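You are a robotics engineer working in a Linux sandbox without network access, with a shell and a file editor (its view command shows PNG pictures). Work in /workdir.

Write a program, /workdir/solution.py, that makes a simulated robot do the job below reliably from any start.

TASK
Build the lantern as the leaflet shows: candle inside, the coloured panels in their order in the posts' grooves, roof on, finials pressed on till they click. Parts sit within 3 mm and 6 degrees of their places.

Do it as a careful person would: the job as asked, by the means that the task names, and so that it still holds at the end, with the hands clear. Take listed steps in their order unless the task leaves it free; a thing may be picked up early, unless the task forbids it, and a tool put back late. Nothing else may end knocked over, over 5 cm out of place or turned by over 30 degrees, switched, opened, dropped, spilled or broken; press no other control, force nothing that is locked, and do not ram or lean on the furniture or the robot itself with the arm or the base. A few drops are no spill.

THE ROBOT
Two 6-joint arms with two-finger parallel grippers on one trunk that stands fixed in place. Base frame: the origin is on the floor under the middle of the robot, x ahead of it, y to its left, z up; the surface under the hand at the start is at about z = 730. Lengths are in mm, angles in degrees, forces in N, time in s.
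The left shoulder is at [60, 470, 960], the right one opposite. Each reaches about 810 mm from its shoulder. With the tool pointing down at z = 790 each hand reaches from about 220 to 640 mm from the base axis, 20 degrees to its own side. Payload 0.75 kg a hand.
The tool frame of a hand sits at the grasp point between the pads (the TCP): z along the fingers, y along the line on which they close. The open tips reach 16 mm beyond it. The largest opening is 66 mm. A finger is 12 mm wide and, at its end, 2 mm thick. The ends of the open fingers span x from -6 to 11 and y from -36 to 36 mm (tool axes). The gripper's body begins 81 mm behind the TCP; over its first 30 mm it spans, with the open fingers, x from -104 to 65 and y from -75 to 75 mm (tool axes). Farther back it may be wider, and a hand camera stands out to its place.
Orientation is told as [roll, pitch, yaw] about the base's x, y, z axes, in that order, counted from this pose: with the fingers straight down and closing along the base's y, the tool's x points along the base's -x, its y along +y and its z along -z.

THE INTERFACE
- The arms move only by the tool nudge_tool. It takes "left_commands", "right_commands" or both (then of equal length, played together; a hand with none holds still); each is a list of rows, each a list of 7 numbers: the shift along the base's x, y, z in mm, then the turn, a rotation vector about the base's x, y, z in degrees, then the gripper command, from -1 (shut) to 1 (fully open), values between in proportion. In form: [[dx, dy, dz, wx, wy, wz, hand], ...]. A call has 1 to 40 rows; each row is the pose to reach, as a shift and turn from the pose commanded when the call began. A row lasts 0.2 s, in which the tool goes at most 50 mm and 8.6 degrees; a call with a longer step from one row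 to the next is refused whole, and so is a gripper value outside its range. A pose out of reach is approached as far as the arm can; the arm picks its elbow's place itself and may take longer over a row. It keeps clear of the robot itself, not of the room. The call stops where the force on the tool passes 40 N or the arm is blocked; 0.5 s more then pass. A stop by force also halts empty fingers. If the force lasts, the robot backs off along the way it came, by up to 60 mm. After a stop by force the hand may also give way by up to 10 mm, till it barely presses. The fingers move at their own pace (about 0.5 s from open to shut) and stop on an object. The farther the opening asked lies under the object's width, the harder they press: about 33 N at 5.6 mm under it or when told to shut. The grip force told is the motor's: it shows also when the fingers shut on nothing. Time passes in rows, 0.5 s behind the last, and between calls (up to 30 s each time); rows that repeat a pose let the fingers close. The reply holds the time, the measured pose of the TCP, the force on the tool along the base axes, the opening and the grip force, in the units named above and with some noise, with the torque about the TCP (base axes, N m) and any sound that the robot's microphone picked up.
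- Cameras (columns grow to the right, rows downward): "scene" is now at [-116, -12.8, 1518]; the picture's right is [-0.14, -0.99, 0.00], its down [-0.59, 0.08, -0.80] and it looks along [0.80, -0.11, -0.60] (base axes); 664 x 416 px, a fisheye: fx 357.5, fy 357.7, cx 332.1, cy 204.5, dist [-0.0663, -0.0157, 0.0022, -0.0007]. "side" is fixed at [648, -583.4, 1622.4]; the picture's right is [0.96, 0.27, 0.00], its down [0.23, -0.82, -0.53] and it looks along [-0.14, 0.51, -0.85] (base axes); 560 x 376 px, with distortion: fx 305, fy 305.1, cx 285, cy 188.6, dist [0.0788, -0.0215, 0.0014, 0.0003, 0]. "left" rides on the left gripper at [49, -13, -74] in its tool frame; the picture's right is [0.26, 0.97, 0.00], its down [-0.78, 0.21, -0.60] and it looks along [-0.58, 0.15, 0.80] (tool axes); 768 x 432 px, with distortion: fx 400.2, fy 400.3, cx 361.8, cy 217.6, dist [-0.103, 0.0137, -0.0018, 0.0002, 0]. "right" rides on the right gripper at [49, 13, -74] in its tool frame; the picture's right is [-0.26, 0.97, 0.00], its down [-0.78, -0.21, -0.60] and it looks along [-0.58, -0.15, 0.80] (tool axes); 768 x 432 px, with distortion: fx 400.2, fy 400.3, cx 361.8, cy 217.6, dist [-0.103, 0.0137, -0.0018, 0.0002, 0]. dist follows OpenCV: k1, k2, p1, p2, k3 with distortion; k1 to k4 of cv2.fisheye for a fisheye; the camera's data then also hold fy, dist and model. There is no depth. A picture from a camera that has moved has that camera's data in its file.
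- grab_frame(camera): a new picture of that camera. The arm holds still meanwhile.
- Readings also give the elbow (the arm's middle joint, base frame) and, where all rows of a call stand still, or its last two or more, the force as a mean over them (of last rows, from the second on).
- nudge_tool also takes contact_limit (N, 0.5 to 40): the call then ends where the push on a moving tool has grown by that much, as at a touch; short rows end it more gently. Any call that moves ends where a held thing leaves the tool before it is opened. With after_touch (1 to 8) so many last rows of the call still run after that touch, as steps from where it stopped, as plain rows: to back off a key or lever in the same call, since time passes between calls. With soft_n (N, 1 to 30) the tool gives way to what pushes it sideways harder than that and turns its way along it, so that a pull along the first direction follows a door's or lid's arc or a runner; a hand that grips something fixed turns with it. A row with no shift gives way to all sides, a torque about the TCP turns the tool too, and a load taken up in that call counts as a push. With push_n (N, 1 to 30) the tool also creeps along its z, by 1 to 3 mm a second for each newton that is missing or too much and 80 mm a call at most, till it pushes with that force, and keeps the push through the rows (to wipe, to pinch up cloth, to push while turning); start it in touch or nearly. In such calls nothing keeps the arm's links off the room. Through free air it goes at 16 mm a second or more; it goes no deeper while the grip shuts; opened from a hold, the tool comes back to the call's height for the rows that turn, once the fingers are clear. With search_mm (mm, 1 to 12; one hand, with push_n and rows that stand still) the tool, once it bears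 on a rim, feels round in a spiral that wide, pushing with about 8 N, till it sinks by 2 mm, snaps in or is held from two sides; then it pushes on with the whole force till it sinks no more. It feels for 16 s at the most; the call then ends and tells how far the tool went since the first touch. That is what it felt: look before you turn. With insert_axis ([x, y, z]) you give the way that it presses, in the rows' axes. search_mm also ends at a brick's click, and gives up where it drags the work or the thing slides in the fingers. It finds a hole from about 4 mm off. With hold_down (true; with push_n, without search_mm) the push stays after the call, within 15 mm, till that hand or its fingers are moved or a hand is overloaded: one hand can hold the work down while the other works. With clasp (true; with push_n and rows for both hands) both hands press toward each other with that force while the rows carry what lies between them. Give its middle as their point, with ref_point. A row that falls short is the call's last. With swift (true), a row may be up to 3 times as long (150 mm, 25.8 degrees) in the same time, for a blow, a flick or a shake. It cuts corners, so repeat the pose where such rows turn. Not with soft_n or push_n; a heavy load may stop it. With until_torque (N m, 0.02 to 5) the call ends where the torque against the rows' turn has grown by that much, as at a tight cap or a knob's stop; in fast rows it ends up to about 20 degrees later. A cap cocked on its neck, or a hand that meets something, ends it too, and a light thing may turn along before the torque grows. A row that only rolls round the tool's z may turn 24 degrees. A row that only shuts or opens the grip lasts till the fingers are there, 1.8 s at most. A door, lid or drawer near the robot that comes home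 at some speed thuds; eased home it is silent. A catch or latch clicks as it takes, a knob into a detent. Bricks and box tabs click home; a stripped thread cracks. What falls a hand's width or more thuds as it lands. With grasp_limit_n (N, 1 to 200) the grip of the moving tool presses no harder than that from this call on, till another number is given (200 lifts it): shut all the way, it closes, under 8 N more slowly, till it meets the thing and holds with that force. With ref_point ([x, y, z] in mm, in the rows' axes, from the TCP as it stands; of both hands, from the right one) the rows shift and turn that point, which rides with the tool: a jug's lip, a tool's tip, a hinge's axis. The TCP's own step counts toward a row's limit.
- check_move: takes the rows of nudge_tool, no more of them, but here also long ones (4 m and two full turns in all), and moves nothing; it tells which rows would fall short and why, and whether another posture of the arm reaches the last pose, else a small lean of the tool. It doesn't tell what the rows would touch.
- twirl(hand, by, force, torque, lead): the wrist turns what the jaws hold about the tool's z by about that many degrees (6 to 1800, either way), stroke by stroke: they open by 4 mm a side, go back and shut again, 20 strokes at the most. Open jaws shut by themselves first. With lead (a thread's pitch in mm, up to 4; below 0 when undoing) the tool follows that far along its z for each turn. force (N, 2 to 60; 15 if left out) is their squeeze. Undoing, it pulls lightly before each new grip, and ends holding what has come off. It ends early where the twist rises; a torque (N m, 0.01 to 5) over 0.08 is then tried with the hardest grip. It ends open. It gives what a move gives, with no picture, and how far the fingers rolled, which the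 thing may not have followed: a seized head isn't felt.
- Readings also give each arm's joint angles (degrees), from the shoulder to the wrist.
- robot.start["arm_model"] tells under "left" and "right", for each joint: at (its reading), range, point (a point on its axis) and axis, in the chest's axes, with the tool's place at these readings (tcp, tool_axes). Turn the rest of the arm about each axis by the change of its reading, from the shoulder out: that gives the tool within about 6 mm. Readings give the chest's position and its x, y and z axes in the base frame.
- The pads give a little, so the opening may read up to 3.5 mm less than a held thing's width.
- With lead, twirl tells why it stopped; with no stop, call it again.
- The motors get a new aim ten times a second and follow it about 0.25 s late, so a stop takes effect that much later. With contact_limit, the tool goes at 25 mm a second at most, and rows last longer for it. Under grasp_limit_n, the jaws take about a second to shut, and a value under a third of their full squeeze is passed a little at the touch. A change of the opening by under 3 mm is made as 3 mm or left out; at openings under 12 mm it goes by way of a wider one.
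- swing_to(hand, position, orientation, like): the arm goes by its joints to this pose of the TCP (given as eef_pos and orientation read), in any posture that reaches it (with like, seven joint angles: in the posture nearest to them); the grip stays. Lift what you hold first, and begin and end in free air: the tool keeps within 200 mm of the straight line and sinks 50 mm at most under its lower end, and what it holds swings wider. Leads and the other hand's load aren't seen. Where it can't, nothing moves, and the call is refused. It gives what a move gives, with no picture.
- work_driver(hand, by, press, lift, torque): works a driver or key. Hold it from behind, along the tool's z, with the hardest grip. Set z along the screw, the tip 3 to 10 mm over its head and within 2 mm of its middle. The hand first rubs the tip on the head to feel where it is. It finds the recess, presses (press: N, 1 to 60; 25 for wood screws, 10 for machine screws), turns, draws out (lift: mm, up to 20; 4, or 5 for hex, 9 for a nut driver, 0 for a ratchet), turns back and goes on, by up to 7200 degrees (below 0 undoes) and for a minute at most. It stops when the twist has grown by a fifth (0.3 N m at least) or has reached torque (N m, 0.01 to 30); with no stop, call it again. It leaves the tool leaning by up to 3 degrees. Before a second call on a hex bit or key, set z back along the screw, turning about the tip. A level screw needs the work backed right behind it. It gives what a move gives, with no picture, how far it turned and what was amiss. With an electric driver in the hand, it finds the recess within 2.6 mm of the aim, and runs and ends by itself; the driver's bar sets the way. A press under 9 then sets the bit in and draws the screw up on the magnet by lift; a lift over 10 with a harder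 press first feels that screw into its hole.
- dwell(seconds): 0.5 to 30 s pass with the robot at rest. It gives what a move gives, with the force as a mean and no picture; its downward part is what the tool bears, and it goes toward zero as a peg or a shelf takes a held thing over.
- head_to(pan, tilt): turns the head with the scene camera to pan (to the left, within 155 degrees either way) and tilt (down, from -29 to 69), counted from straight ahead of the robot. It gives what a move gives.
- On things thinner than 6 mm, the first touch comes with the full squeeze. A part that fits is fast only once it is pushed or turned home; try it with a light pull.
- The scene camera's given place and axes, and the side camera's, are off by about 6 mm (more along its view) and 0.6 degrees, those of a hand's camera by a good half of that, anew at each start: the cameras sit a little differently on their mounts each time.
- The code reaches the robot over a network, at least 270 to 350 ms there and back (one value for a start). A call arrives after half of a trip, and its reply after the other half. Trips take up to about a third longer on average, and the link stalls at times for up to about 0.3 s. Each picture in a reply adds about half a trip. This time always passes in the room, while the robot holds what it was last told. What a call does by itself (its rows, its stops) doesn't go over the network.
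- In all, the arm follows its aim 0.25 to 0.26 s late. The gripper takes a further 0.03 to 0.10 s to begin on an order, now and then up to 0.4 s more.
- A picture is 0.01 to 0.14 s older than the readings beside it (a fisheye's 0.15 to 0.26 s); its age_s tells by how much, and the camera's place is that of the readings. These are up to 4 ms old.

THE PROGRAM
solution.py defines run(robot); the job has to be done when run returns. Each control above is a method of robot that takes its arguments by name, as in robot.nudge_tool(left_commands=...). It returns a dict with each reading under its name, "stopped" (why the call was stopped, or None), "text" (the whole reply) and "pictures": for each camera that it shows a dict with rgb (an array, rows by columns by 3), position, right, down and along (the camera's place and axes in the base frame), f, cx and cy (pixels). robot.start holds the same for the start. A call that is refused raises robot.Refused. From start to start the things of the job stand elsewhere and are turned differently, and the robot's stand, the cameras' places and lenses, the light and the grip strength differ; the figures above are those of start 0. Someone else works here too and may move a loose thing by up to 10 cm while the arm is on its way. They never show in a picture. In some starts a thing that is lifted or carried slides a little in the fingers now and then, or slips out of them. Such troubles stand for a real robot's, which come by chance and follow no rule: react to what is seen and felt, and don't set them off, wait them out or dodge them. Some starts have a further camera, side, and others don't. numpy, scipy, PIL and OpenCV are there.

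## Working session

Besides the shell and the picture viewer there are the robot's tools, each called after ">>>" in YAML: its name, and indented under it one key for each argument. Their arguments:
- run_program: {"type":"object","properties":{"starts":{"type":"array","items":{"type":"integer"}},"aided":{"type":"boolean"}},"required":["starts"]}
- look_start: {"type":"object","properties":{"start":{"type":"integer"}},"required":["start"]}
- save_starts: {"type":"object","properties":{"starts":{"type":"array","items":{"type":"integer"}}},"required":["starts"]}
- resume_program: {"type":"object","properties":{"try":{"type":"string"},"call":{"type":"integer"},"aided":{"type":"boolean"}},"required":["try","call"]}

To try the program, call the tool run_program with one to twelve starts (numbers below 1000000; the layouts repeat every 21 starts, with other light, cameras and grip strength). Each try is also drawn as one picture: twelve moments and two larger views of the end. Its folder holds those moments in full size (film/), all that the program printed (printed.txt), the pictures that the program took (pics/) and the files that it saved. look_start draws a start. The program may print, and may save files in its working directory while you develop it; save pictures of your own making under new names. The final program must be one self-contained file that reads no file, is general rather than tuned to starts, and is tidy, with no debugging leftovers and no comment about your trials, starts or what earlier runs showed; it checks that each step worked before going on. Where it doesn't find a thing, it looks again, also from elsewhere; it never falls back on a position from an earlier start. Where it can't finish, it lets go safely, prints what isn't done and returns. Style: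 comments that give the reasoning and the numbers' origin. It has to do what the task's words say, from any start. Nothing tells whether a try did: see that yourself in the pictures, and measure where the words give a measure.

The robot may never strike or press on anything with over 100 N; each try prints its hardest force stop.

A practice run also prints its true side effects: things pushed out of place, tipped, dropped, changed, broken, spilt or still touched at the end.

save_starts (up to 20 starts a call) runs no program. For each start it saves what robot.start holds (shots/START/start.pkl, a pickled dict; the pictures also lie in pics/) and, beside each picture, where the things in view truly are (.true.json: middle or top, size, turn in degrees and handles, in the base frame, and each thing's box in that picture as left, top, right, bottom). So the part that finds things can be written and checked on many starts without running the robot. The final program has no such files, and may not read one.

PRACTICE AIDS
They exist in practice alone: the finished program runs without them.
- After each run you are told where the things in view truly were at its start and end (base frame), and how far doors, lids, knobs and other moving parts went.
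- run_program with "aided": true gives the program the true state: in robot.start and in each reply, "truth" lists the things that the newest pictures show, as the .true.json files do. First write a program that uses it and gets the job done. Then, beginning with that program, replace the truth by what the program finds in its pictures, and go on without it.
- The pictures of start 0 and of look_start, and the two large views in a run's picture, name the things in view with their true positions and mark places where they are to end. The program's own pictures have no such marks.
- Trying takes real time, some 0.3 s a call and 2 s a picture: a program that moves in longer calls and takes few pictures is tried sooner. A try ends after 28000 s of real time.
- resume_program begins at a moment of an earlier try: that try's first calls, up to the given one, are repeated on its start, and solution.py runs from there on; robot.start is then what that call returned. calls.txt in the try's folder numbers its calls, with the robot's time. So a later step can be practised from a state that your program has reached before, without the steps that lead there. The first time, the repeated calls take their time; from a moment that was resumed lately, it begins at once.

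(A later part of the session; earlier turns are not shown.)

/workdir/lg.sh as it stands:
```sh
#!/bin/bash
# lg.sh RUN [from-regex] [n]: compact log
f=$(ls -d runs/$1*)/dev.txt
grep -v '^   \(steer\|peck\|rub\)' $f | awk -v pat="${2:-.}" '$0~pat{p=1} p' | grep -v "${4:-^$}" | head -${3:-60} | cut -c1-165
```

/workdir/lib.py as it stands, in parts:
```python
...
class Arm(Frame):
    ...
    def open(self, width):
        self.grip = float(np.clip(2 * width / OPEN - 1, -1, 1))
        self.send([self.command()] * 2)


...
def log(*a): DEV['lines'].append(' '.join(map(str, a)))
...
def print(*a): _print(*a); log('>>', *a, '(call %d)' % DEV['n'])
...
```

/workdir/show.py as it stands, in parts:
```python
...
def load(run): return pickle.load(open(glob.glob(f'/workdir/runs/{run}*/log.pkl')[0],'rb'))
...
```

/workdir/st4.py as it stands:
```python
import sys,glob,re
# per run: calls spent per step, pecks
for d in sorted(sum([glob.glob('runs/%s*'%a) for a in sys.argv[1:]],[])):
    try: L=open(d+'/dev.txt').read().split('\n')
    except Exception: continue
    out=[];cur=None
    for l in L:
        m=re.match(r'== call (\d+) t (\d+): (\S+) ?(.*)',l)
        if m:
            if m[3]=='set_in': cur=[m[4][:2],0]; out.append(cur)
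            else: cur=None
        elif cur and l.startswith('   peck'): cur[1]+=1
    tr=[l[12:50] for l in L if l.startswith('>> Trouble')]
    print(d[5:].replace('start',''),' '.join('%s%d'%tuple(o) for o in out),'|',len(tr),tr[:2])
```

>>> run_program:
  starts: [201,202,217,218,219,220]
  aided: true

```text
start 201: the program ran to its end; ended at 1864 s after 1039 calls; force stops 0; side effects: none; picture: runs/049_start201/film.png
truly, at the start (base frame, mm): lantern base middle [528.0, -97.0, 741.0], turned -90.0 degrees; candle holder middle [375.0, 307.0, 745.0], turned 58.0 degrees; battery candle middle [313.0, 203.0, 748.0], turned -118.0 degrees; grooved post middle [593.0, 253.0, 812.0], turned -90.0 degrees; red panel middle [548.0, -276.0, 792.0], turned -90.0 degrees; grooved post middle [593.0, 193.0, 812.0], turned 0.0 degrees; yellow panel middle [460.0, -276.0, 792.0], turned -90.0 degrees; grooved post middle [593.0, 133.0, 812.0], turned 0.0 degrees; green panel middle [592.0, -276.0, 792.0], turned -90.0 degrees; grooved post middle [593.0, 73.0, 812.0], turned -90.0 degrees; blue panel middle [504.0, -276.0, 792.0], turned -90.0 degrees; domed roof middle [528.0, -416.0, 766.0], turned -90.0 degrees; brass finial middle [473.0, 123.0, 751.0], turned -90.0 degrees; brass finial middle [473.0, 68.0, 751.0], turned -90.0 degrees; brass finial middle [525.0, 123.0, 751.0], turned -90.0 degrees; brass finial middle [525.0, 68.0, 751.0], turned -90.0 degrees
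truly, at the end (base frame, mm): lantern base middle [317.0, -8.0, 741.0], turned -91.0 degrees; candle holder middle [316.0, -9.0, 753.0], turned 27.0 degrees; battery candle middle [317.0, -9.0, 779.0], turned -134.0 degrees; grooved post middle [267.0, 43.0, 812.0], turned -90.0 degrees; red panel middle [267.0, -8.0, 808.0], turned -91.0 degrees; grooved post middle [366.0, -59.0, 813.0], turned 89.0 degrees; yellow panel middle [316.0, -58.0, 808.0], turned 179.0 degrees; grooved post middle [266.0, -58.0, 812.0], turned -1.0 degrees; green panel middle [368.0, -9.0, 808.0], turned -91.0 degrees; grooved post middle [368.0, 41.0, 812.0], turned 179.0 degrees; blue panel middle [318.0, 42.0, 808.0], turned 179.0 degrees; domed roof middle [316.0, -8.0, 897.0], turned -1.0 degrees; brass finial middle [368.0, 41.0, 891.0], turned -136.0 degrees; brass finial middle [268.0, 43.0, 891.0], turned -122.0 degrees; brass finial middle [266.0, -58.0, 891.0], turned -107.0 degrees; brass finial middle [366.0, -59.0, 891.0], turned -125.0 degrees
Trouble: the finial is not where it was
The lantern is built.
cpu 199 s, 203 pictures, last: done, press [22, 10, 26, 22]

start 202: the program ran to its end; ended at 1839 s after 983 calls; force stops 0; side effects: none; picture: runs/049_start202/film.png
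truly, at the start (base frame, mm): lantern base middle [571.0, -111.0, 741.0], turned -89.0 degrees; candle holder middle [287.0, 199.0, 745.0], turned 51.0 degrees; battery candle middle [478.0, 206.0, 754.0], turned -70.0 degrees; grooved post middle [593.0, 253.0, 812.0], turned -90.0 degrees; red panel middle [558.0, -277.0, 792.0], turned -90.0 degrees; grooved post middle [593.0, 193.0, 812.0], turned 0.0 degrees; yellow panel middle [470.0, -277.0, 792.0], turned -90.0 degrees; grooved post middle [593.0, 133.0, 812.0], turned 0.0 degrees; green panel middle [602.0, -277.0, 792.0], turned -90.0 degrees; grooved post middle [593.0, 73.0, 812.0], turned -90.0 degrees; blue panel middle [514.0, -277.0, 792.0], turned -90.0 degrees; domed roof middle [538.0, -417.0, 766.0], turned -90.0 degrees; brass finial middle [473.0, 123.0, 751.0], turned -90.0 degrees; brass finial middle [473.0, 68.0, 751.0], turned -90.0 degrees; brass finial middle [525.0, 123.0, 751.0], turned -90.0 degrees; brass finial middle [525.0, 68.0, 751.0], turned -90.0 degrees
truly, at the end (base frame, mm): lantern base middle [320.0, -10.0, 741.0], turned -90.0 degrees; candle holder middle [320.0, -9.0, 753.0], turned 50.0 degrees; battery candle middle [320.0, -10.0, 779.0], turned -70.0 degrees; grooved post middle [270.0, 40.0, 812.0], turned -90.0 degrees; red panel middle [271.0, -10.0, 808.0], turned -90.0 degrees; grooved post middle [370.0, -60.0, 812.0], turned 90.0 degrees; yellow panel middle [320.0, -60.0, 808.0], turned 180.0 degrees; grooved post middle [270.0, -60.0, 812.0], turned 0.0 degrees; green panel middle [371.0, -10.0, 808.0], turned -90.0 degrees; grooved post middle [370.0, 40.0, 812.0], turned 180.0 degrees; blue panel middle [320.0, 41.0, 808.0], turned 180.0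 degrees; domed roof middle [320.0, -10.0, 897.0], turned 0.0 degrees; brass finial middle [370.0, 40.0, 891.0], turned -106.0 degrees; brass finial middle [270.0, 40.0, 891.0], turned -122.0 degrees; brass finial middle [270.0, -60.0, 891.0], turned -135.0 degrees; brass finial middle [370.0, -60.0, 891.0], turned -105.0 degrees
The lantern is built.
cpu 196 s, 197 pictures, last: done, press [26, 25, 27, 31]

start 217: the program ran to its end; ended at 1821 s after 988 calls; force stops 0; side effects: none; picture: runs/049_start217/film.png
truly, at the start (base frame, mm): lantern base middle [554.0, -115.0, 741.0], turned -83.0 degrees; candle holder middle [484.0, 352.0, 745.0], turned -100.0 degrees; battery candle middle [382.0, 223.0, 748.0], turned 177.0 degrees; grooved post middle [593.0, 253.0, 812.0], turned -90.0 degrees; red panel middle [566.0, -282.0, 792.0], turned -89.0 degrees; grooved post middle [593.0, 193.0, 812.0], turned 0.0 degrees; yellow panel middle [478.0, -283.0, 792.0], turned -89.0 degrees; grooved post middle [593.0, 133.0, 812.0], turned 0.0 degrees; green panel middle [610.0, -281.0, 792.0], turned -89.0 degrees; grooved post middle [593.0, 73.0, 812.0], turned -90.0 degrees; blue panel middle [522.0, -282.0, 792.0], turned -89.0 degrees; domed roof middle [548.0, -422.0, 766.0], turned -89.0 degrees; brass finial middle [473.0, 123.0, 751.0], turned -90.0 degrees; brass finial middle [473.0, 68.0, 751.0], turned -90.0 degrees; brass finial middle [525.0, 123.0, 751.0], turned -90.0 degrees; brass finial middle [525.0, 68.0, 751.0], turned -90.0 degrees
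truly, at the end (base frame, mm): lantern base middle [317.0, -7.0, 741.0], turned -89.0 degrees; candle holder middle [317.0, -6.0, 753.0], turned -145.0 degrees; battery candle middle [318.0, -6.0, 779.0], turned 163.0 degrees; grooved post middle [266.0, 43.0, 812.0], turned -90.0 degrees; red panel middle [267.0, -7.0, 808.0], turned -89.0 degrees; grooved post middle [368.0, -56.0, 812.0], turned 91.0 degrees; yellow panel middle [317.0, -57.0, 808.0], turned -179.0 degrees; grooved post middle [267.0, -58.0, 812.0], turned 1.0 degrees; green panel middle [367.0, -6.0, 808.0], turned -89.0 degrees; grooved post middle [366.0, 44.0, 812.0], turned -179.0 degrees; blue panel middle [316.0, 44.0, 808.0], turned -179.0 degrees; domed roof middle [317.0, -7.0, 897.0], turned 1.0 degrees; brass finial middle [266.0, 43.0, 891.0], turned -130.0 degrees; brass finial middle [366.0, 44.0, 891.0], turned -119.0 degrees; brass finial middle [267.0, -58.0, 891.0], turned -132.0 degrees; brass finial middle [368.0, -56.0, 891.0], turned -91.0 degrees
Trouble: the right arm fell short (out of reach)
The lantern is built.
cpu 199 s, 203 pictures, last: done, press [27, 16, 15, 21]

start 218: the program ran to its end; ended at 1870 s after 1009 calls; force stops 0; side effects: none; picture: runs/049_start218/film.png
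truly, at the start (base frame, mm): lantern base middle [532.0, -114.0, 741.0], turned -92.0 degrees; candle holder middle [491.0, 235.0, 751.0], turned 19.0 degrees; battery candle middle [380.0, 241.0, 748.0], turned -60.0 degrees; grooved post middle [593.0, 253.0, 812.0], turned -90.0 degrees; red panel middle [543.0, -278.0, 792.0], turned -90.0 degrees; grooved post middle [593.0, 193.0, 812.0], turned 0.0 degrees; yellow panel middle [455.0, -279.0, 792.0], turned -90.0 degrees; grooved post middle [593.0, 133.0, 812.0], turned 0.0 degrees; green panel middle [587.0, -278.0, 792.0], turned -90.0 degrees; grooved post middle [593.0, 73.0, 812.0], turned -90.0 degrees; blue panel middle [499.0, -279.0, 792.0], turned -90.0 degrees; domed roof middle [524.0, -418.0, 766.0], turned -90.0 degrees; brass finial middle [473.0, 123.0, 751.0], turned -90.0 degrees; brass finial middle [473.0, 68.0, 751.0], turned -90.0 degrees; brass finial middle [525.0, 123.0, 751.0], turned -90.0 degrees; brass finial middle [525.0, 68.0, 751.0], turned -90.0 degrees
truly, at the end (base frame, mm): lantern base middle [311.0, -3.0, 741.0], turned -90.0 degrees; candle holder middle [311.0, -4.0, 753.0], turned 35.0 degrees; battery candle middle [311.0, -4.0, 779.0], turned -75.0 degrees; grooved post middle [260.0, 47.0, 813.0], turned -90.0 degrees; red panel middle [260.0, -3.0, 808.0], turned -90.0 degrees; grooved post middle [361.0, -53.0, 813.0], turned 91.0 degrees; yellow panel middle [310.0, -54.0, 808.0], turned -180.0 degrees; grooved post middle [261.0, -53.0, 812.0], turned 0.0 degrees; green panel middle [361.0, -3.0, 808.0], turned -89.0 degrees; grooved post middle [360.0, 47.0, 812.0], turned -180.0 degrees; blue panel middle [310.0, 47.0, 808.0], turned -180.0 degrees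; domed roof middle [310.0, -3.0, 897.0], turned 0.0 degrees; brass finial middle [260.0, 47.0, 891.0], turned -139.0 degrees; brass finial middle [360.0, 47.0, 891.0], turned -104.0 degrees; brass finial middle [261.0, -53.0, 891.0], turned -134.0 degrees; brass finial middle [361.0, -53.0, 891.0], turned -105.0 degrees
The lantern is built.
cpu 202 s, 202 pictures, last: done, press [18, 24, 28, 10]

start 219: the program ran to its end; ended at 1809 s after 1017 calls; force stops 0; side effects: none; picture: runs/049_start219/film.png
truly, at the start (base frame, mm): lantern base middle [540.0, -104.0, 741.0], turned -92.0 degrees; candle holder middle [376.0, 309.0, 745.0], turned 14.0 degrees; battery candle middle [464.0, 181.0, 754.0], turned 149.0 degrees; grooved post middle [593.0, 253.0, 812.0], turned -90.0 degrees; red panel middle [558.0, -277.0, 792.0], turned -90.0 degrees; grooved post middle [593.0, 193.0, 812.0], turned 0.0 degrees; yellow panel middle [470.0, -277.0, 792.0], turned -90.0 degrees; grooved post middle [593.0, 133.0, 812.0], turned 0.0 degrees; green panel middle [602.0, -277.0, 792.0], turned -90.0 degrees; grooved post middle [593.0, 73.0, 812.0], turned -90.0 degrees; blue panel middle [514.0, -277.0, 792.0], turned -90.0 degrees; domed roof middle [538.0, -417.0, 766.0], turned -90.0 degrees; brass finial middle [473.0, 123.0, 751.0], turned -90.0 degrees; brass finial middle [473.0, 68.0, 751.0], turned -90.0 degrees; brass finial middle [525.0, 123.0, 751.0], turned -90.0 degrees; brass finial middle [525.0, 68.0, 751.0], turned -90.0 degrees
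truly, at the end (base frame, mm): lantern base middle [318.0, -13.0, 741.0], turned -90.0 degrees; candle holder middle [317.0, -12.0, 753.0], turned -16.0 degrees; battery candle middle [318.0, -13.0, 779.0], turned 119.0 degrees; grooved post middle [268.0, 37.0, 812.0], turned -90.0 degrees; red panel middle [268.0, -13.0, 808.0], turned -90.0 degrees; grooved post middle [368.0, -63.0, 812.0], turned 90.0 degrees; yellow panel middle [318.0, -63.0, 808.0], turned -180.0 degrees; grooved post middle [268.0, -63.0, 812.0], turned 0.0 degrees; green panel middle [369.0, -13.0, 808.0], turned -90.0 degrees; grooved post middle [368.0, 37.0, 812.0], turned 180.0 degrees; blue panel middle [318.0, 38.0, 808.0], turned -180.0 degrees; domed roof middle [317.0, -13.0, 897.0], turned 0.0 degrees; brass finial middle [368.0, 37.0, 891.0], turned -105.0 degrees; brass finial middle [268.0, 37.0, 891.0], turned -122.0 degrees; brass finial middle [268.0, -63.0, 891.0], turned -134.0 degrees; brass finial middle [368.0, -63.0, 891.0], turned -105.0 degrees
The lantern is built.
cpu 202 s, 210 pictures, last: done, press [22, 24, 32, 24]

start 220: the program ran to its end; ended at 2393 s after 1373 calls; force stops 0; side effects: none; picture: runs/049_start220/film.png
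truly, at the start (base frame, mm): lantern base middle [535.0, -117.0, 741.0], turned -89.0 degrees; candle holder middle [376.0, 204.0, 745.0], turned -125.0 degrees; battery candle middle [350.0, 274.0, 748.0], turned -86.0 degrees; grooved post middle [593.0, 253.0, 812.0], turned -90.0 degrees; red panel middle [581.0, -281.0, 792.0], turned -93.0 degrees; grooved post middle [593.0, 193.0, 812.0], turned 0.0 degrees; yellow panel middle [493.0, -276.0, 792.0], turned -93.0 degrees; grooved post middle [593.0, 133.0, 812.0], turned 0.0 degrees; green panel middle [625.0, -284.0, 792.0], turned -93.0 degrees; grooved post middle [593.0, 73.0, 812.0], turned -90.0 degrees; blue panel middle [537.0, -279.0, 792.0], turned -93.0 degrees; domed roof middle [553.0, -420.0, 766.0], turned -93.0 degrees; brass finial middle [473.0, 123.0, 751.0], turned -90.0 degrees; brass finial middle [473.0, 68.0, 751.0], turned -90.0 degrees; brass finial middle [525.0, 123.0, 751.0], turned -90.0 degrees; brass finial middle [525.0, 68.0, 751.0], turned -90.0 degrees
truly, at the end (base frame, mm): lantern base middle [318.0, -11.0, 741.0], turned -92.0 degrees; candle holder middle [318.0, -12.0, 753.0], turned -141.0 degrees; battery candle middle [318.0, -11.0, 779.0], turned -132.0 degrees; grooved post middle [270.0, 40.0, 812.0], turned -92.0 degrees; red panel middle [268.0, -10.0, 808.0], turned -92.0 degrees; grooved post middle [367.0, -63.0, 812.0], turned 88.0 degrees; yellow panel middle [317.0, -62.0, 808.0], turned 178.0 degrees; grooved post middle [267.0, -60.0, 812.0], turned -2.0 degrees; green panel middle [369.0, -13.0, 808.0], turned -92.0 degrees; grooved post middle [370.0, 37.0, 812.0], turned 178.0 degrees; blue panel middle [320.0, 39.0, 808.0], turned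 179.0 degrees; domed roof middle [319.0, -11.0, 897.0], turned -1.0 degrees; brass finial middle [270.0, 40.0, 891.0], turned -137.0 degrees; brass finial middle [370.0, 37.0, 891.0], turned -121.0 degrees; brass finial middle [267.0, -60.0, 891.0], turned -136.0 degrees; brass finial middle [367.0, -63.0, 891.0], turned -106.0 degrees
Trouble: the blue panel did not go in
The lantern is built.
cpu 252 s, 257 pictures, last: done, press [26, 12, 16, 23]
```

```bash
cd /workdir; python3 st4.py 049; grep -h TIPPED runs/049*/dev.txt | cut -c1-60 | sort | uniq -c | wc -l; ./lg.sh 049_start220 "plan blue" 75 "pic .*True" | cut -c1-150
```

```text
049_201 ho1 ca1 po1 po1 po1 po1 bl2 gr2 ye2 re2 ro1 fi1 fi2 fi1 fi1 | 1 ['the finial is not where it was (call 9']
049_202 ho1 ca1 po1 po1 po1 po1 bl2 gr2 ye2 re2 ro1 fi1 fi1 fi1 fi1 | 0 []
049_217 ho1 ca1 po1 po1 po1 po1 bl2 gr2 ye2 re2 ro1 fi1 fi2 fi1 fi1 | 1 ['the right arm fell short (out of reach']
049_218 ho1 ca1 po1 po1 po1 po2 bl2 gr2 ye2 re2 ro1 fi1 fi1 fi1 fi1 | 0 []
049_219 ho1 ca1 po1 po1 po1 po1 bl2 gr2 ye2 re2 ro1 fi1 fi1 fi1 fi3 | 0 []
049_220 ho1 ca1 po1 po1 po1 po1 bl10 bl5 gr3 ye4 re2 ro1 fi2 fi1 fi1 fi2 | 1 ['the blue panel did not go in (call 595']
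12
  plan blue panel [ 534. -276.  737.] -> [318.  40. 752.] right lean 20 pads [ 0.  0. 97.] yaws 87 -2 0.1s
   pic 85 yellow panel: False found 0.50 surprise 2.6 n 375 move [ 0.8 -0.6  0.4  0.2 -0.7  0.1] 
  grip 2.7 32.9 call 416
== call 419 t 775: set_in blue panel
   watch off [  1.9   0.7 159.2  -0.5  -0.    0.2] h 159.2 a 2.1 F [-0.6 -1.8  0.3] call 422
   look off [  3.    2.2 159.6  -0.4   0.    0.5] h 159.7 a 4.0 F [-0.6 -1.8  0.3] call 423
   look off [ -0.7   0.9 138.8  -0.3  -0.    0.5] h 138.8 a 1.5 F [ 5.9 16.7  3.7] call 427
   watch off [ -1.1   0.4 139.6  -0.2  -0.    0.6] h 139.6 a 1.4 F [ 5.4 12.5  1.7] call 428
   look off [ -0.7  -1.2 139.3  -0.2   0.2  -0.1] h 139.5 a 1.5 F [ 5.4 12.5  1.7] call 429
   look off [ -0.2  -1.1 127.3  -0.4  -0.   -0. ] h 127.3 a 1.1 F [ 6.3 17.1  3.8] call 444
   look off [ -0.    1.  114.5   0.2  -0.2   0.1] h 114.6 a 1.1 F [ 4.8 13.8  2.3] call 455
   look off [ -0.4  -0.4 146.6   0.5  -0.4  -0.1] h 146.9 a 0.6 F [ -4.7 -15.   -4.8] call 459
   look off [  1.3   2.6 140.2   0.5  -0.1   0.1] h 140.3 a 2.9 F [ 4.9 14.4  3. ] call 462
   watch off [  2.4   2.1 141.4   0.7  -0.2   0. ] h 141.6 a 3.2 F [ 1.1  2.8 -1.2] call 463
   look off [  2.2   1.9 141.5   0.8  -0.2   0.3] h 141.7 a 3.0 F [ 1.1  2.8 -1.2] call 464
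   look off [  0.2   1.9 132.6   0.3  -0.2  -0. ] h 132.7 a 1.9 F [1.3 4.1 2.7] call 472
   look off [  1.6   3.3 146.6   0.2  -0.2   0.8] h 146.7 a 4.2 F [ -5.6 -16.1  -5.2] call 475
   look off [ -0.7  -0.3 140.4   0.1   0.   -0.1] h 140.5 a 0.8 F [ 5.5 16.6  4.5] call 479
   watch off [ -1.8  -0.8 139.8   0.    0.1   0. ] h 140.0 a 2.0 F [ 4.2 11.   2. ] call 480
   look off [ -1.8  -1.2 139.9  -0.1   0.2  -0.2] h 140.0 a 2.3 F [ 4.2 11.   2. ] call 481
   look off [  0.1   0.4 128.5   0.    0.1  -0.6] h 128.5 a 0.8 F [ 5.2 15.8  3.2] call 487
   look off [  1.5   1.3 112.    0.6  -0.7  -0.4] h 112.5 a 2.1 F [ 3.7 12.4  3.1] call 501
   look off [  1.1   4.5 149.5   1.8  -1.4   0.1] h 150.7 a 4.7 F [ -5.7 -15.   -6.6] call 505
   look off [  1.4   2.7 145.8   0.6  -0.   -0.4] h 145.9 a 3.4 F [ 4.  11.7  3.2] call 508
   watch off [  1.9   1.7 145.6   0.5  -0.   -0.5] h 145.6 a 2.9 F [1.3 4.1 1.3] call 510
   look off [  1.9   1.3 145.2   0.4  -0.1  -0.1] h 145.4 a 2.3 F [1.3 4.1 1.3] call 511
   look off [ -1.1  -0.7 128.4  -0.3   0.2   0.3] h 128.5 a 1.5 F [ 4.7 17.6  3.8] call 526
   look off [ -0.5   1.2 116.8   0.2   0.1  -0.2] h 116.9 a 1.4 F [ 5.6 12.4  2.3] call 537
   look off [ -0.4   0.7 141.9   0.6  -0.1  -0.1] h 142.0 a 0.9 F [ -5.4 -15.4  -5.3] call 540
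   look off [  1.6   3.3 144.2   0.6  -0.3   0. ] h 144.5 a 3.7 F [ 4.6 12.1  3.8] call 544
   watch off [  1.5   2.9 144.3   0.6  -0.3   0. ] h 144.5 a 3.3 F [1.2 5.  0.8] call 546
   look off [  1.6   2.3 144.1   0.6   0.1  -0.2] h 144.2 a 2.9 F [1.2 5.  0.8] call 547
   look off [  0.    0.1 128.9   0.3  -0.2  -0.1] h 129.0 a 0.2 F [ 5.5 15.6  4.2] call 556
   look off [ -0.1  -0.5 113.7  -0.2  -0.7  -0.5] h 114.2 a 0.9 F [ 5.  13.4  9.4] call 565
   look off [  3.4   0.2 152.5   0.4  -1.1   0.1] h 153.4 a 3.4 F [-3.2 -6.3 -4.2] call 570
   look off [  1.1  -0.1 144.5   0.4  -0.2  -0.5] h 144.7 a 1.2 F [2.2 4.7 1.5] call 574
   watch off [  0.2   0.6 145.2   0.5  -0.2  -0.4] h 145.4 a 0.9 F [ 1.4  2.3 -0.1] call 576
   look off [  0.6   0.4 145.2   0.4  -0.3  -0.2] h 145.4 a 0.8 F [ 1.4  2.3 -0.1] call 577
   look off [ -0.3   0.7 132.9  -0.1   0.    0.1] h 132.9 a 0.8 F [2.1 5.7 3.1] call 594
>> Trouble: the blue panel did not go in (call 595)
== call 595 t 1051: set_in blue panel
   watch off [  0.9   0.4 152.8   0.2  -0.1  -0.1] h 152.8 a 1.0 F [-2.2 -7.8 -2.1] call 597
   look off [  0.5   0.8 152.5   0.6   0.    0.3] h 152.6 a 1.1 F [-2.2 -7.8 -2.1] call 598
   look off [  0.7  -0.4 133.7  -0.8   0.1   0.1] h 133.8 a 0.8 F [ 5.2 13.7  3.7] call 601
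   watch off [ -0.1  -1.5 132.5  -1.    0.1   0.2] h 132.6 a 1.7 F [3.8 9.2 2. ] call 602
   look off [  0.5  -1.2 132.4  -0.8  -0.    0.1] h 132.5 a 1.4 F [3.8 9.2 2. ] call 603
   look off [  0.5   0.4 132.1   0.1  -0.   -0.1] h 132.2 a 0.7 F [3.2 7.9 3.1] call 614
   look off [ -0.4   0.4 149.    0.4   0.    0.3] h 149.0 a 0.7 F [ -5.6 -14.9  -4.8] call 617
   look off [  0.1   0.6 138.3   0.1  -0.2  -0.2] h 138.5 a 0.8 F [ 6.  17.5  4.2] call 623
   watch off [ -0.   -0.1 140.3   0.3  -0.2  -0.1] h 140.5 a 0.2 F [ 3.8 10.2  2. ] call 625
   look off [ -0.8  -0.5 140.6   0.2   0.2  -0.3] h 140.7 a 1.0 F [ 3.8 10.2  2. ] call 626
   look off [  0.2   0.6 127.1   0.1   0.2  -0.5] h 127.3 a 1.0 F [ 5.9 15.   3.9] call 632
   look off [ -0.5   1.1 114.    0.8  -0.2  -0.4] h 114.2 a 1.5 F [ 4.3 16.3  5. ] call 649
   look off [  1.6   1.7 143.1   0.8  -0.2  -0.2] h 143.3 a 2.4 F [ -4.9 -16.3  -6. ] call 653
   look off [  0.3   0.8 130.7  -0.6   0.2  -0. ] h 130.9 a 0.9 F [ 6.7 17.2  3.6] call 659
   watch off [ -1.    0.9 133.1  -0.4   0.2   0.1] h 133.3 a 1.4 F [ 3.4  9.9 -0.1] call 661
   look off [ -0.3   0.9 132.8  -0.1  -0.2   0.9] h 133.0 a 1.6 F [ 3.4  9.9 -0.1] call 662
   look off [ -0.8   1.  129.3   0.2   0.3   0.1] h 129.5 a 1.3 F [2.  5.1 3.8] call 671
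   look off [ -0.1  -0.2 109.   -0.5   0.   -0.1] h 109.0 a 0.3 F [ 5.6 15.4  1.6] call 684
   look off [ 0.1 -0.7 82.1 -0.4  0.1 -0.4] h 82.1 a 1.0 F [ 5.1 15.3  2.4] call 688
   watch off [ 1.  -1.7 83.7 -0.4 -0.  -0.4] h 83.7 a 2.2 F [2.3 7.  0.5] call 690
   look off [-0.5 -1.3 83.9 -0.3  0.3 -0.4] h 84.1 a 1.6 F [2.3 7.  0.5] call 691
   look off [-0.7 -0.8 51.8 -0.1  0.1 -0.3] h 51.8 a 1.3 F [3.5 9.3 1.5] call 696
   look off [ 0.4 -0.3 36.7  0.3 -0.1 -0.5] h 36.8 a 0.8 F [0.2 2.  1.8] call 700
   look off [ 0.6 -0.5  9.5  0.1 -0.3  0.2] h 9.7 a 0.9 F [1.  2.  2.6] call 705
  RESULT blue panel [ 0.7 -0.3  0.8]
== call 712 t 1250: take2 green panel
  TIPPED 3 red panel [('red', [588.0, -281.0, 792.0], 5), ('yel', [500.0, -275.0, 792.0], 5), ('gre', [625.0, -283.0, 792.0], 3), ('blu', [319.0, 40.0
  plan green panel [ 628. -281.  737.] -> [365.  -9. 752.] right lean 15 pads [  0.   0. 105.] yaws 88 89 0.0s
  grip 2.7 32.9 call 755
== call 760 t 1324: set_in green panel
   watch off [  5.1   2.6 166.    0.3  -1.3   0. ] h 166.3 a 5.8 F [0.5 0.8 1.6] call 762
   look off [  5.2   4.6 164.9   0.6  -1.2   0.4] h 165.4 a 7.2 F [0.5 0.8 1.6] call 763
   look off [ -1.   -0.1 137.9  -0.   -0.2  -0.3] h 137.9 a 1.2 F [ 8.3 11.9  4.2] call 768
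   watch off [ -0.9  -1.  138.5   0.   -0.2  -0.3] h 138.5 a 1.5 F [5.  7.8 1.9] call 769
```

```bash
cd /workdir && grep -B12 -A6 "fell short" runs/049_start217/dev.txt | cut -c1-170
```

```text
== call 423 t 810: take2 green panel
   pic 95 green panel: True found 0.95 surprise 1.1 n 205 move [-0.4 -1.5 -0.2 -0.3  0.  -0. ] 
   pic 95 red panel: True found 0.79 surprise 3.1 n 375 move [ 0.7  0.5  0.5  0.1 -0.3  0. ] 
   pic 96 green panel: True found 0.70 surprise 1.0 n 188 move [-0.9 -0.4 -0.3  0.4  0.  -0.1] 
  TIPPED 2 green panel [('red', [568.0, -281.0, 792.0], 2), ('yel', [481.0, -282.0, 792.0], 2), ('gre', [619.0, -281.0, 792.0], 5), ('blu', [315.0, 44.0, 808.0], 0)]
  plan green panel [ 608. -283.  737.] -> [361.  -7. 752.] right lean 15 pads [  0.   0. 105.] yaws 91 91 0.0s
   pic 98 green panel: False found 0.82 surprise 5.5 n 239 move [  0.7 -11.9   1.2  -0.2   0.   -0.2] 
   pic 98 red panel: True found 0.77 surprise 3.7 n 375 move [ 0.6 -3.2  0.7 -0.9 -0.2 -0.1] 
   pic 98 green panel: False found 0.84 surprise 5.0 n 233 move [  0.4 -10.4  -0.1   0.    0.2  -0.1] 
   pic 98 green panel: True found 0.90 surprise 2.1 n 215 move [ 0.4  1.7 -1.3  7.5  0.1  0.1] 
   pic 99 green panel: True found 0.72 surprise 4.1 n 206 move [ 3.9 -5.1  0.4  0.6  0.3 -0.3] 
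  grip 25.5 0.1 call 469
>> Trouble: the right arm fell short (out of reach) (call 469)
== call 469 t 891: take2 green panel
  plan green panel [ 610. -280.  736.] -> [361.  -7. 752.] right lean 25 pads [ 0.  0. 97.] yaws 88 91 0.0s
   pic 100 green panel: False found 0.84 surprise 6.0 n 211 move [-2.3 12.1 -0.3 -0.2  0.1  0.5] 
   pic 100 red panel: True found 0.74 surprise 2.2 n 318 move [-0.   0.3  0.4 -0.2 -0.1  0.4] 
   pic 100 green panel: False found 0.82 surprise 5.9 n 213 move [-2.3 11.6 -0.6 -0.2  0.   0.3] 
   pic 100 green panel: True found 0.89 surprise 1.6 n 214 move [-1.7  7.8  0.  -2.4 -0.4  1.3] 
```

```bash
cd /workdir && awk '/plan blue/{p=1} p&&/^   (steer|look|peck)/{print} /call 595/{exit}' runs/049_start220/dev.txt | awk '{c=$NF} (c>=429&&c<=455)||(c>=464&&c<=472)||(c>=577)' | sed 's/  */ /g' | cut -c1-120; python3 - <<'E'
import glob,pickle,numpy as np
out=[]
for f in sorted(glob.glob('/workdir/runs/04[3-9]_*/log.pkl')):
    C=[c['r'] for c in pickle.load(open(f,'rb'))['calls'] if c['name']=='nudge_tool']
    if len(C)>200: out.append('%s L%.0f R%.0f'%(f[14:26].replace('_start',':'),*[np.percentile([np.hypot(*c[s+'_contact_force'][:2]) for c in C],95) for s in('left','right')]))
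print(*out,sep=' | ')
E
```

```text
 look off [ -0.7 -1.2 139.3 -0.2 0.2 -0.1] h 139.5 a 1.5 F [ 5.4 12.5 1.7] call 429
 steer off [ -0.6 -0.3 136.2 -0.1 0.2 -0. ] h 136.4 a 0.6 F [ 5.5 17.2 3.3] call 430
 steer off [ 0.4 -0.8 134.7 -0.1 0.2 -0.1] h 134.9 a 1.0 F [ 5.3 15.3 3.7] call 431
 steer off [ 0.3 -0.5 134.8 0. 0.2 -0.3] h 135.0 a 0.8 F [ 3.2 11.6 0.6] call 432
 steer off [ 0.2 -0.4 135.1 0. 0.2 -0.3] h 135.3 a 0.7 F [ 2.2 3.1 -1.1] call 433
 steer off [ 0. 0.1 137.2 0.2 0.2 -0.3] h 137.4 a 0.3 F [-1.4 -5.9 -5.1] call 434
 steer off [ 0.2 0.5 137.7 0.3 0.1 -0.4] h 137.8 a 0.8 F [ 3.7 12.2 3. ] call 435
 steer off [ -0.2 -0.6 134.5 0. 0.2 -0.3] h 134.7 a 0.9 F [ 6.1 15.8 3.1] call 436
 steer off [ -0.3 -0.6 134.7 0. 0.2 -0.3] h 134.9 a 0.9 F [ 0.4 2.7 -1.5] call 437
 steer off [ -1. 1.8 135.6 0.3 -0.1 -0. ] h 135.7 a 2.1 F [ 4.6 11.7 3.2] call 438
 steer off [ -1.8 0.2 136.7 -0.2 -0. 0.4] h 136.7 a 1.9 F [-1.7 -5. -4.4] call 439
 steer off [ -0.8 -0.1 137.4 -0.1 -0.1 0.3] h 137.4 a 0.9 F [ 1.1 3.2 -1.7] call 440
 steer off [ 1.4 0.6 137.7 0.2 -0.2 0.2] h 137.8 a 1.6 F [2.3 7.9 0.2] call 441
 steer off [ 0.6 -1.5 131.5 -0.2 0. 0.1] h 131.5 a 1.7 F [ 5.9 16.8 3.5] call 442
 steer off [ -0.5 -0.7 127. -0.3 0. -0. ] h 127.0 a 0.8 F [ 6.3 17.1 3.8] call 443
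 look off [ -0.2 -1.1 127.3 -0.4 -0. -0. ] h 127.3 a 1.1 F [ 6.3 17.1 3.8] call 444
 peck off [ -0.2 -1.1 127.3 -0.4 -0. -0. ] h 127.3 a 1.1 F [ 6.3 17.1 3.8] call 444
 steer off [ 0.2 0. 122. -0.2 -0.1 -0. ] h 122.1 a 0.2 F [ 5.9 15.7 3.4] call 445
 steer off [ 0.3 0.5 121.7 -0.1 -0.1 -0.1] h 121.8 a 0.6 F [ 5.7 15.5 2.9] call 446
 steer off [ 0.3 0.8 121.2 0. -0.1 -0.1] h 121.3 a 0.9 F [ 4.8 13.8 2.9] call 447
 steer off [ -0.9 -1.9 116.6 -0.3 0. -0.1] h 116.6 a 2.1 F [ 5.3 16.4 2.3] call 448
 steer off [ 0.7 -1.2 117. -0.2 -0.1 -0.2] h 117.0 a 1.6 F [ 2. 8.5 -0.5] call 449
 steer off [ 0.9 -0.9 117.3 -0.1 -0.1 -0.2] h 117.3 a 1.4 F [ 2.6 4.4 -0.4] call 450
 steer off [ 0. 1.3 116.9 0.3 -0.2 -0.2] h 117.0 a 1.5 F [ 4.6 12.5 2.3] call 451
 steer off [ -0.4 0.2 116.6 0. -0.1 -0. ] h 116.6 a 0.4 F [ 1.6 5.5 -1.5] call 452
 steer off [ 0.2 1.2 116.5 0.2 -0.2 0.1] h 116.6 a 1.3 F [ 4. 13. 2.4] call 453
 steer off [ 0.1 1. 115.1 0.2 -0.2 0.1] h 115.2 a 1.1 F [ 4.8 13.8 2.3] call 454
 look off [ -0. 1. 114.5 0.2 -0.2 0.1] h 114.6 a 1.1 F [ 4.8 13.8 2.3] call 455
 peck off [ -0. 1. 114.5 0.2 -0.2 0.1] h 114.6 a 1.1 F [ 4.8 13.8 2.3] call 455
 look off [ 2.2 1.9 141.5 0.8 -0.2 0.3] h 141.7 a 3.0 F [ 1.1 2.8 -1.2] call 464
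 steer off [ 0.7 0.1 140.3 0.3 -0.1 -0.3] h 140.3 a 0.8 F [-1.3 -3.5 0.1] call 465
 steer off [ -0.3 0.2 139.3 0.2 -0.1 -0.2] h 139.3 a 0.4 F [ 0.4 -1.1 0.4] call 466
 steer off [ -0.5 -0.4 138.2 0. 0. -0.1] h 138.2 a 0.7 F [1.9 4.9 2.6] call 467
 steer off [ -0.1 0.2 137.2 0.1 -0.1 -0.1] h 137.2 a 0.3 F [1.4 5.5 4.1] call 468
 steer off [ -0. -0.3 134.5 -0.1 -0.1 -0. ] h 134.5 a 0.3 F [2. 5.3 3.3] call 469
 steer off [ -0.3 0.5 133.3 0. -0. -0.2] h 133.3 a 0.7 F [0.8 0.9 2. ] call 470
 steer off [ 0.2 2. 132.7 0.3 -0.1 -0.1] h 132.7 a 2.1 F [1.3 4.1 2.7] call 471
 look off [ 0.2 1.9 132.6 0.3 -0.2 -0. ] h 132.7 a 1.9 F [1.3 4.1 2.7] call 472
 peck off [ 0.2 1.9 132.6 0.3 -0.2 -0. ] h 132.7 a 1.9 F [1.3 4.1 2.7] call 472
 look off [ 0.6 0.4 145.2 0.4 -0.3 -0.2] h 145.4 a 0.8 F [ 1.4 2.3 -0.1] call 577
 steer off [ 0.8 1.3 144.5 0.6 -0.3 -0.2] h 144.7 a 1.6 F [ 3.7 10.6 3.7] call 578
 steer off [ 0.3 0.6 141.9 0.3 -0.3 -0.3] h 142.2 a 0.9 F [ 5. 13.2 3.7] call 579
 steer off [ -0.3 0.3 140.6 0.2 -0.2 -0.4] h 140.8 a 0.7 F [ 4.1 13.7 3.5] call 580
 steer off [ -0.5 0. 139.2 0.1 -0.2 -0.2] h 139.4 a 0.5 F [ 3.5 11.9 3.2] call 581
 steer off [ -0.7 -0.7 134.1 -0.2 -0.1 -0. ] h 134.2 a 1.0 F [2.5 8.4 1. ] call 582
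 steer off [ -1.1 -0.7 133.1 -0.2 0. -0. ] h 133.1 a 1.3 F [-0.4 0.8 -0.8] call 583
 steer off [ 0.6 1.2 140. 0.5 -0. 0.1] h 140.0 a 1.4 F [-3.5 -9.9 -3. ] call 584
 steer off [ 0.4 1.1 139.9 0.5 0.1 0.1] h 140.0 a 1.2 F [1.8 4.7 2.2] call 585
 steer off [ 0.2 0.2 137.4 0.2 0.1 0.2] h 137.4 a 0.4 F [3.1 9.6 3.8] call 586
 steer off [ -0.4 -1.6 132.7 -0.3 0.3 -0.1] h 132.9 a 1.7 F [ 4.5 11.7 4. ] call 587
 steer off [ -0. -0.7 132.5 -0.1 0.2 -0. ] h 132.6 a 0.7 F [-0.9 -2.1 -0.4] call 588
 steer off [ 0.9 2.3 142.3 0.7 -0.1 0. ] h 142.4 a 2.5 F [ -6. -15.4 -5.8] call 589
 steer off [ 0.2 0.5 139.2 0.2 -0. 0. ] h 139.2 a 0.6 F [-0.7 -3.8 -0.4] call 590
 steer off [ -0.5 0.3 133.9 -0.1 0. -0.1] h 133.9 a 0.6 F [2.8 6. 3.5] call 591
 steer off [ -0.3 1. 133.5 -0. -0. -0. ] h 133.5 a 1.1 F [1.3 3.4 2.7] call 592
 steer off [ -0.2 0.9 133.2 -0. 0. -0. ] h 133.2 a 1.0 F [2.1 5.7 3.1] call 593
 look off [ -0.3 0.7 132.9 -0.1 0. 0.1] h 132.9 a 0.8 F [2.1 5.7 3.1] call 594
 peck off [ -0.3 0.7 132.9 -0.1 0. 0.1] h 132.9 a 0.8 F [2.1 5.7 3.1] call 594
 steer off [ 0.5 -1.3 142. -0.3 0.1 0.4] h 142.0 a 1.6 F [ -5.4 -15.8 -5. ] call 595
043:163 L13 R13 | 043:164 L12 R11 | 043:165 L12 R11 | 043:166 L12 R14 | 043:167 L15 R11 | 043:168 L12 R12 | 043:169 L12 R10 | 043:174 L12 R11 | 043:179 L12 R13 | 043:200 L12 R11 | 044:175 L11 R9 | 044:176 L15 R7 | 044:177 L14 R7 | 044:178 L15 R9 | 045:180 L13 R8 | 045:181 L12 R12 | 045:182 L13 R12 | 045:183 L14 R8 | 045:184 L13 R12 | 045:185 L12 R11 | 048:208 L12 R15 | 048:209 L14 R13 | 048:213 L13 R15 | 048:214 L12 R12 | 048:215 L13 R14 | 048:216 L14 R13 | 049:201 L13 R12 | 049:202 L11 R13 | 049:217 L12 R12 | 049:218 L12 R12 | 049:219 L14 R12 | 049:220 L13 R16
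```

```bash
cd /workdir && cat build.sh && wc -l src/*.py && awk 'length>120' src/p*.py | head && ls runs | tail -15
```

```text
#!/bin/bash
# build.sh [main.py]: with a main file a development build, else the final one
cd /workdir; if [ -n "$1" ]; then cat src/p*.py dev.py $1 > solution.py; else cat src/p*.py > solution.py; fi
python3 -c "import solution" && (cat src/p*.py dev.py > lib.py)
  182 src/p1_geometry.py
  235 src/p2_shapes.py
  178 src/p3_vision.py
  262 src/p4_belief.py
  230 src/p5_rig.py
  422 src/p6_skills.py
  249 src/p7_search.py
  238 src/p8_job.py
 1996 total
                best = min(best, (total + tight() + crowding(rooms[arm][:1], put), arm, grasp, spin), key=lambda b: b[0])
046_start211
046_start212
047_start208
048_start208
048_start209
048_start213
048_start214
048_start215
048_start216
049_start201
049_start202
049_start217
049_start218
049_start219
049_start220
```

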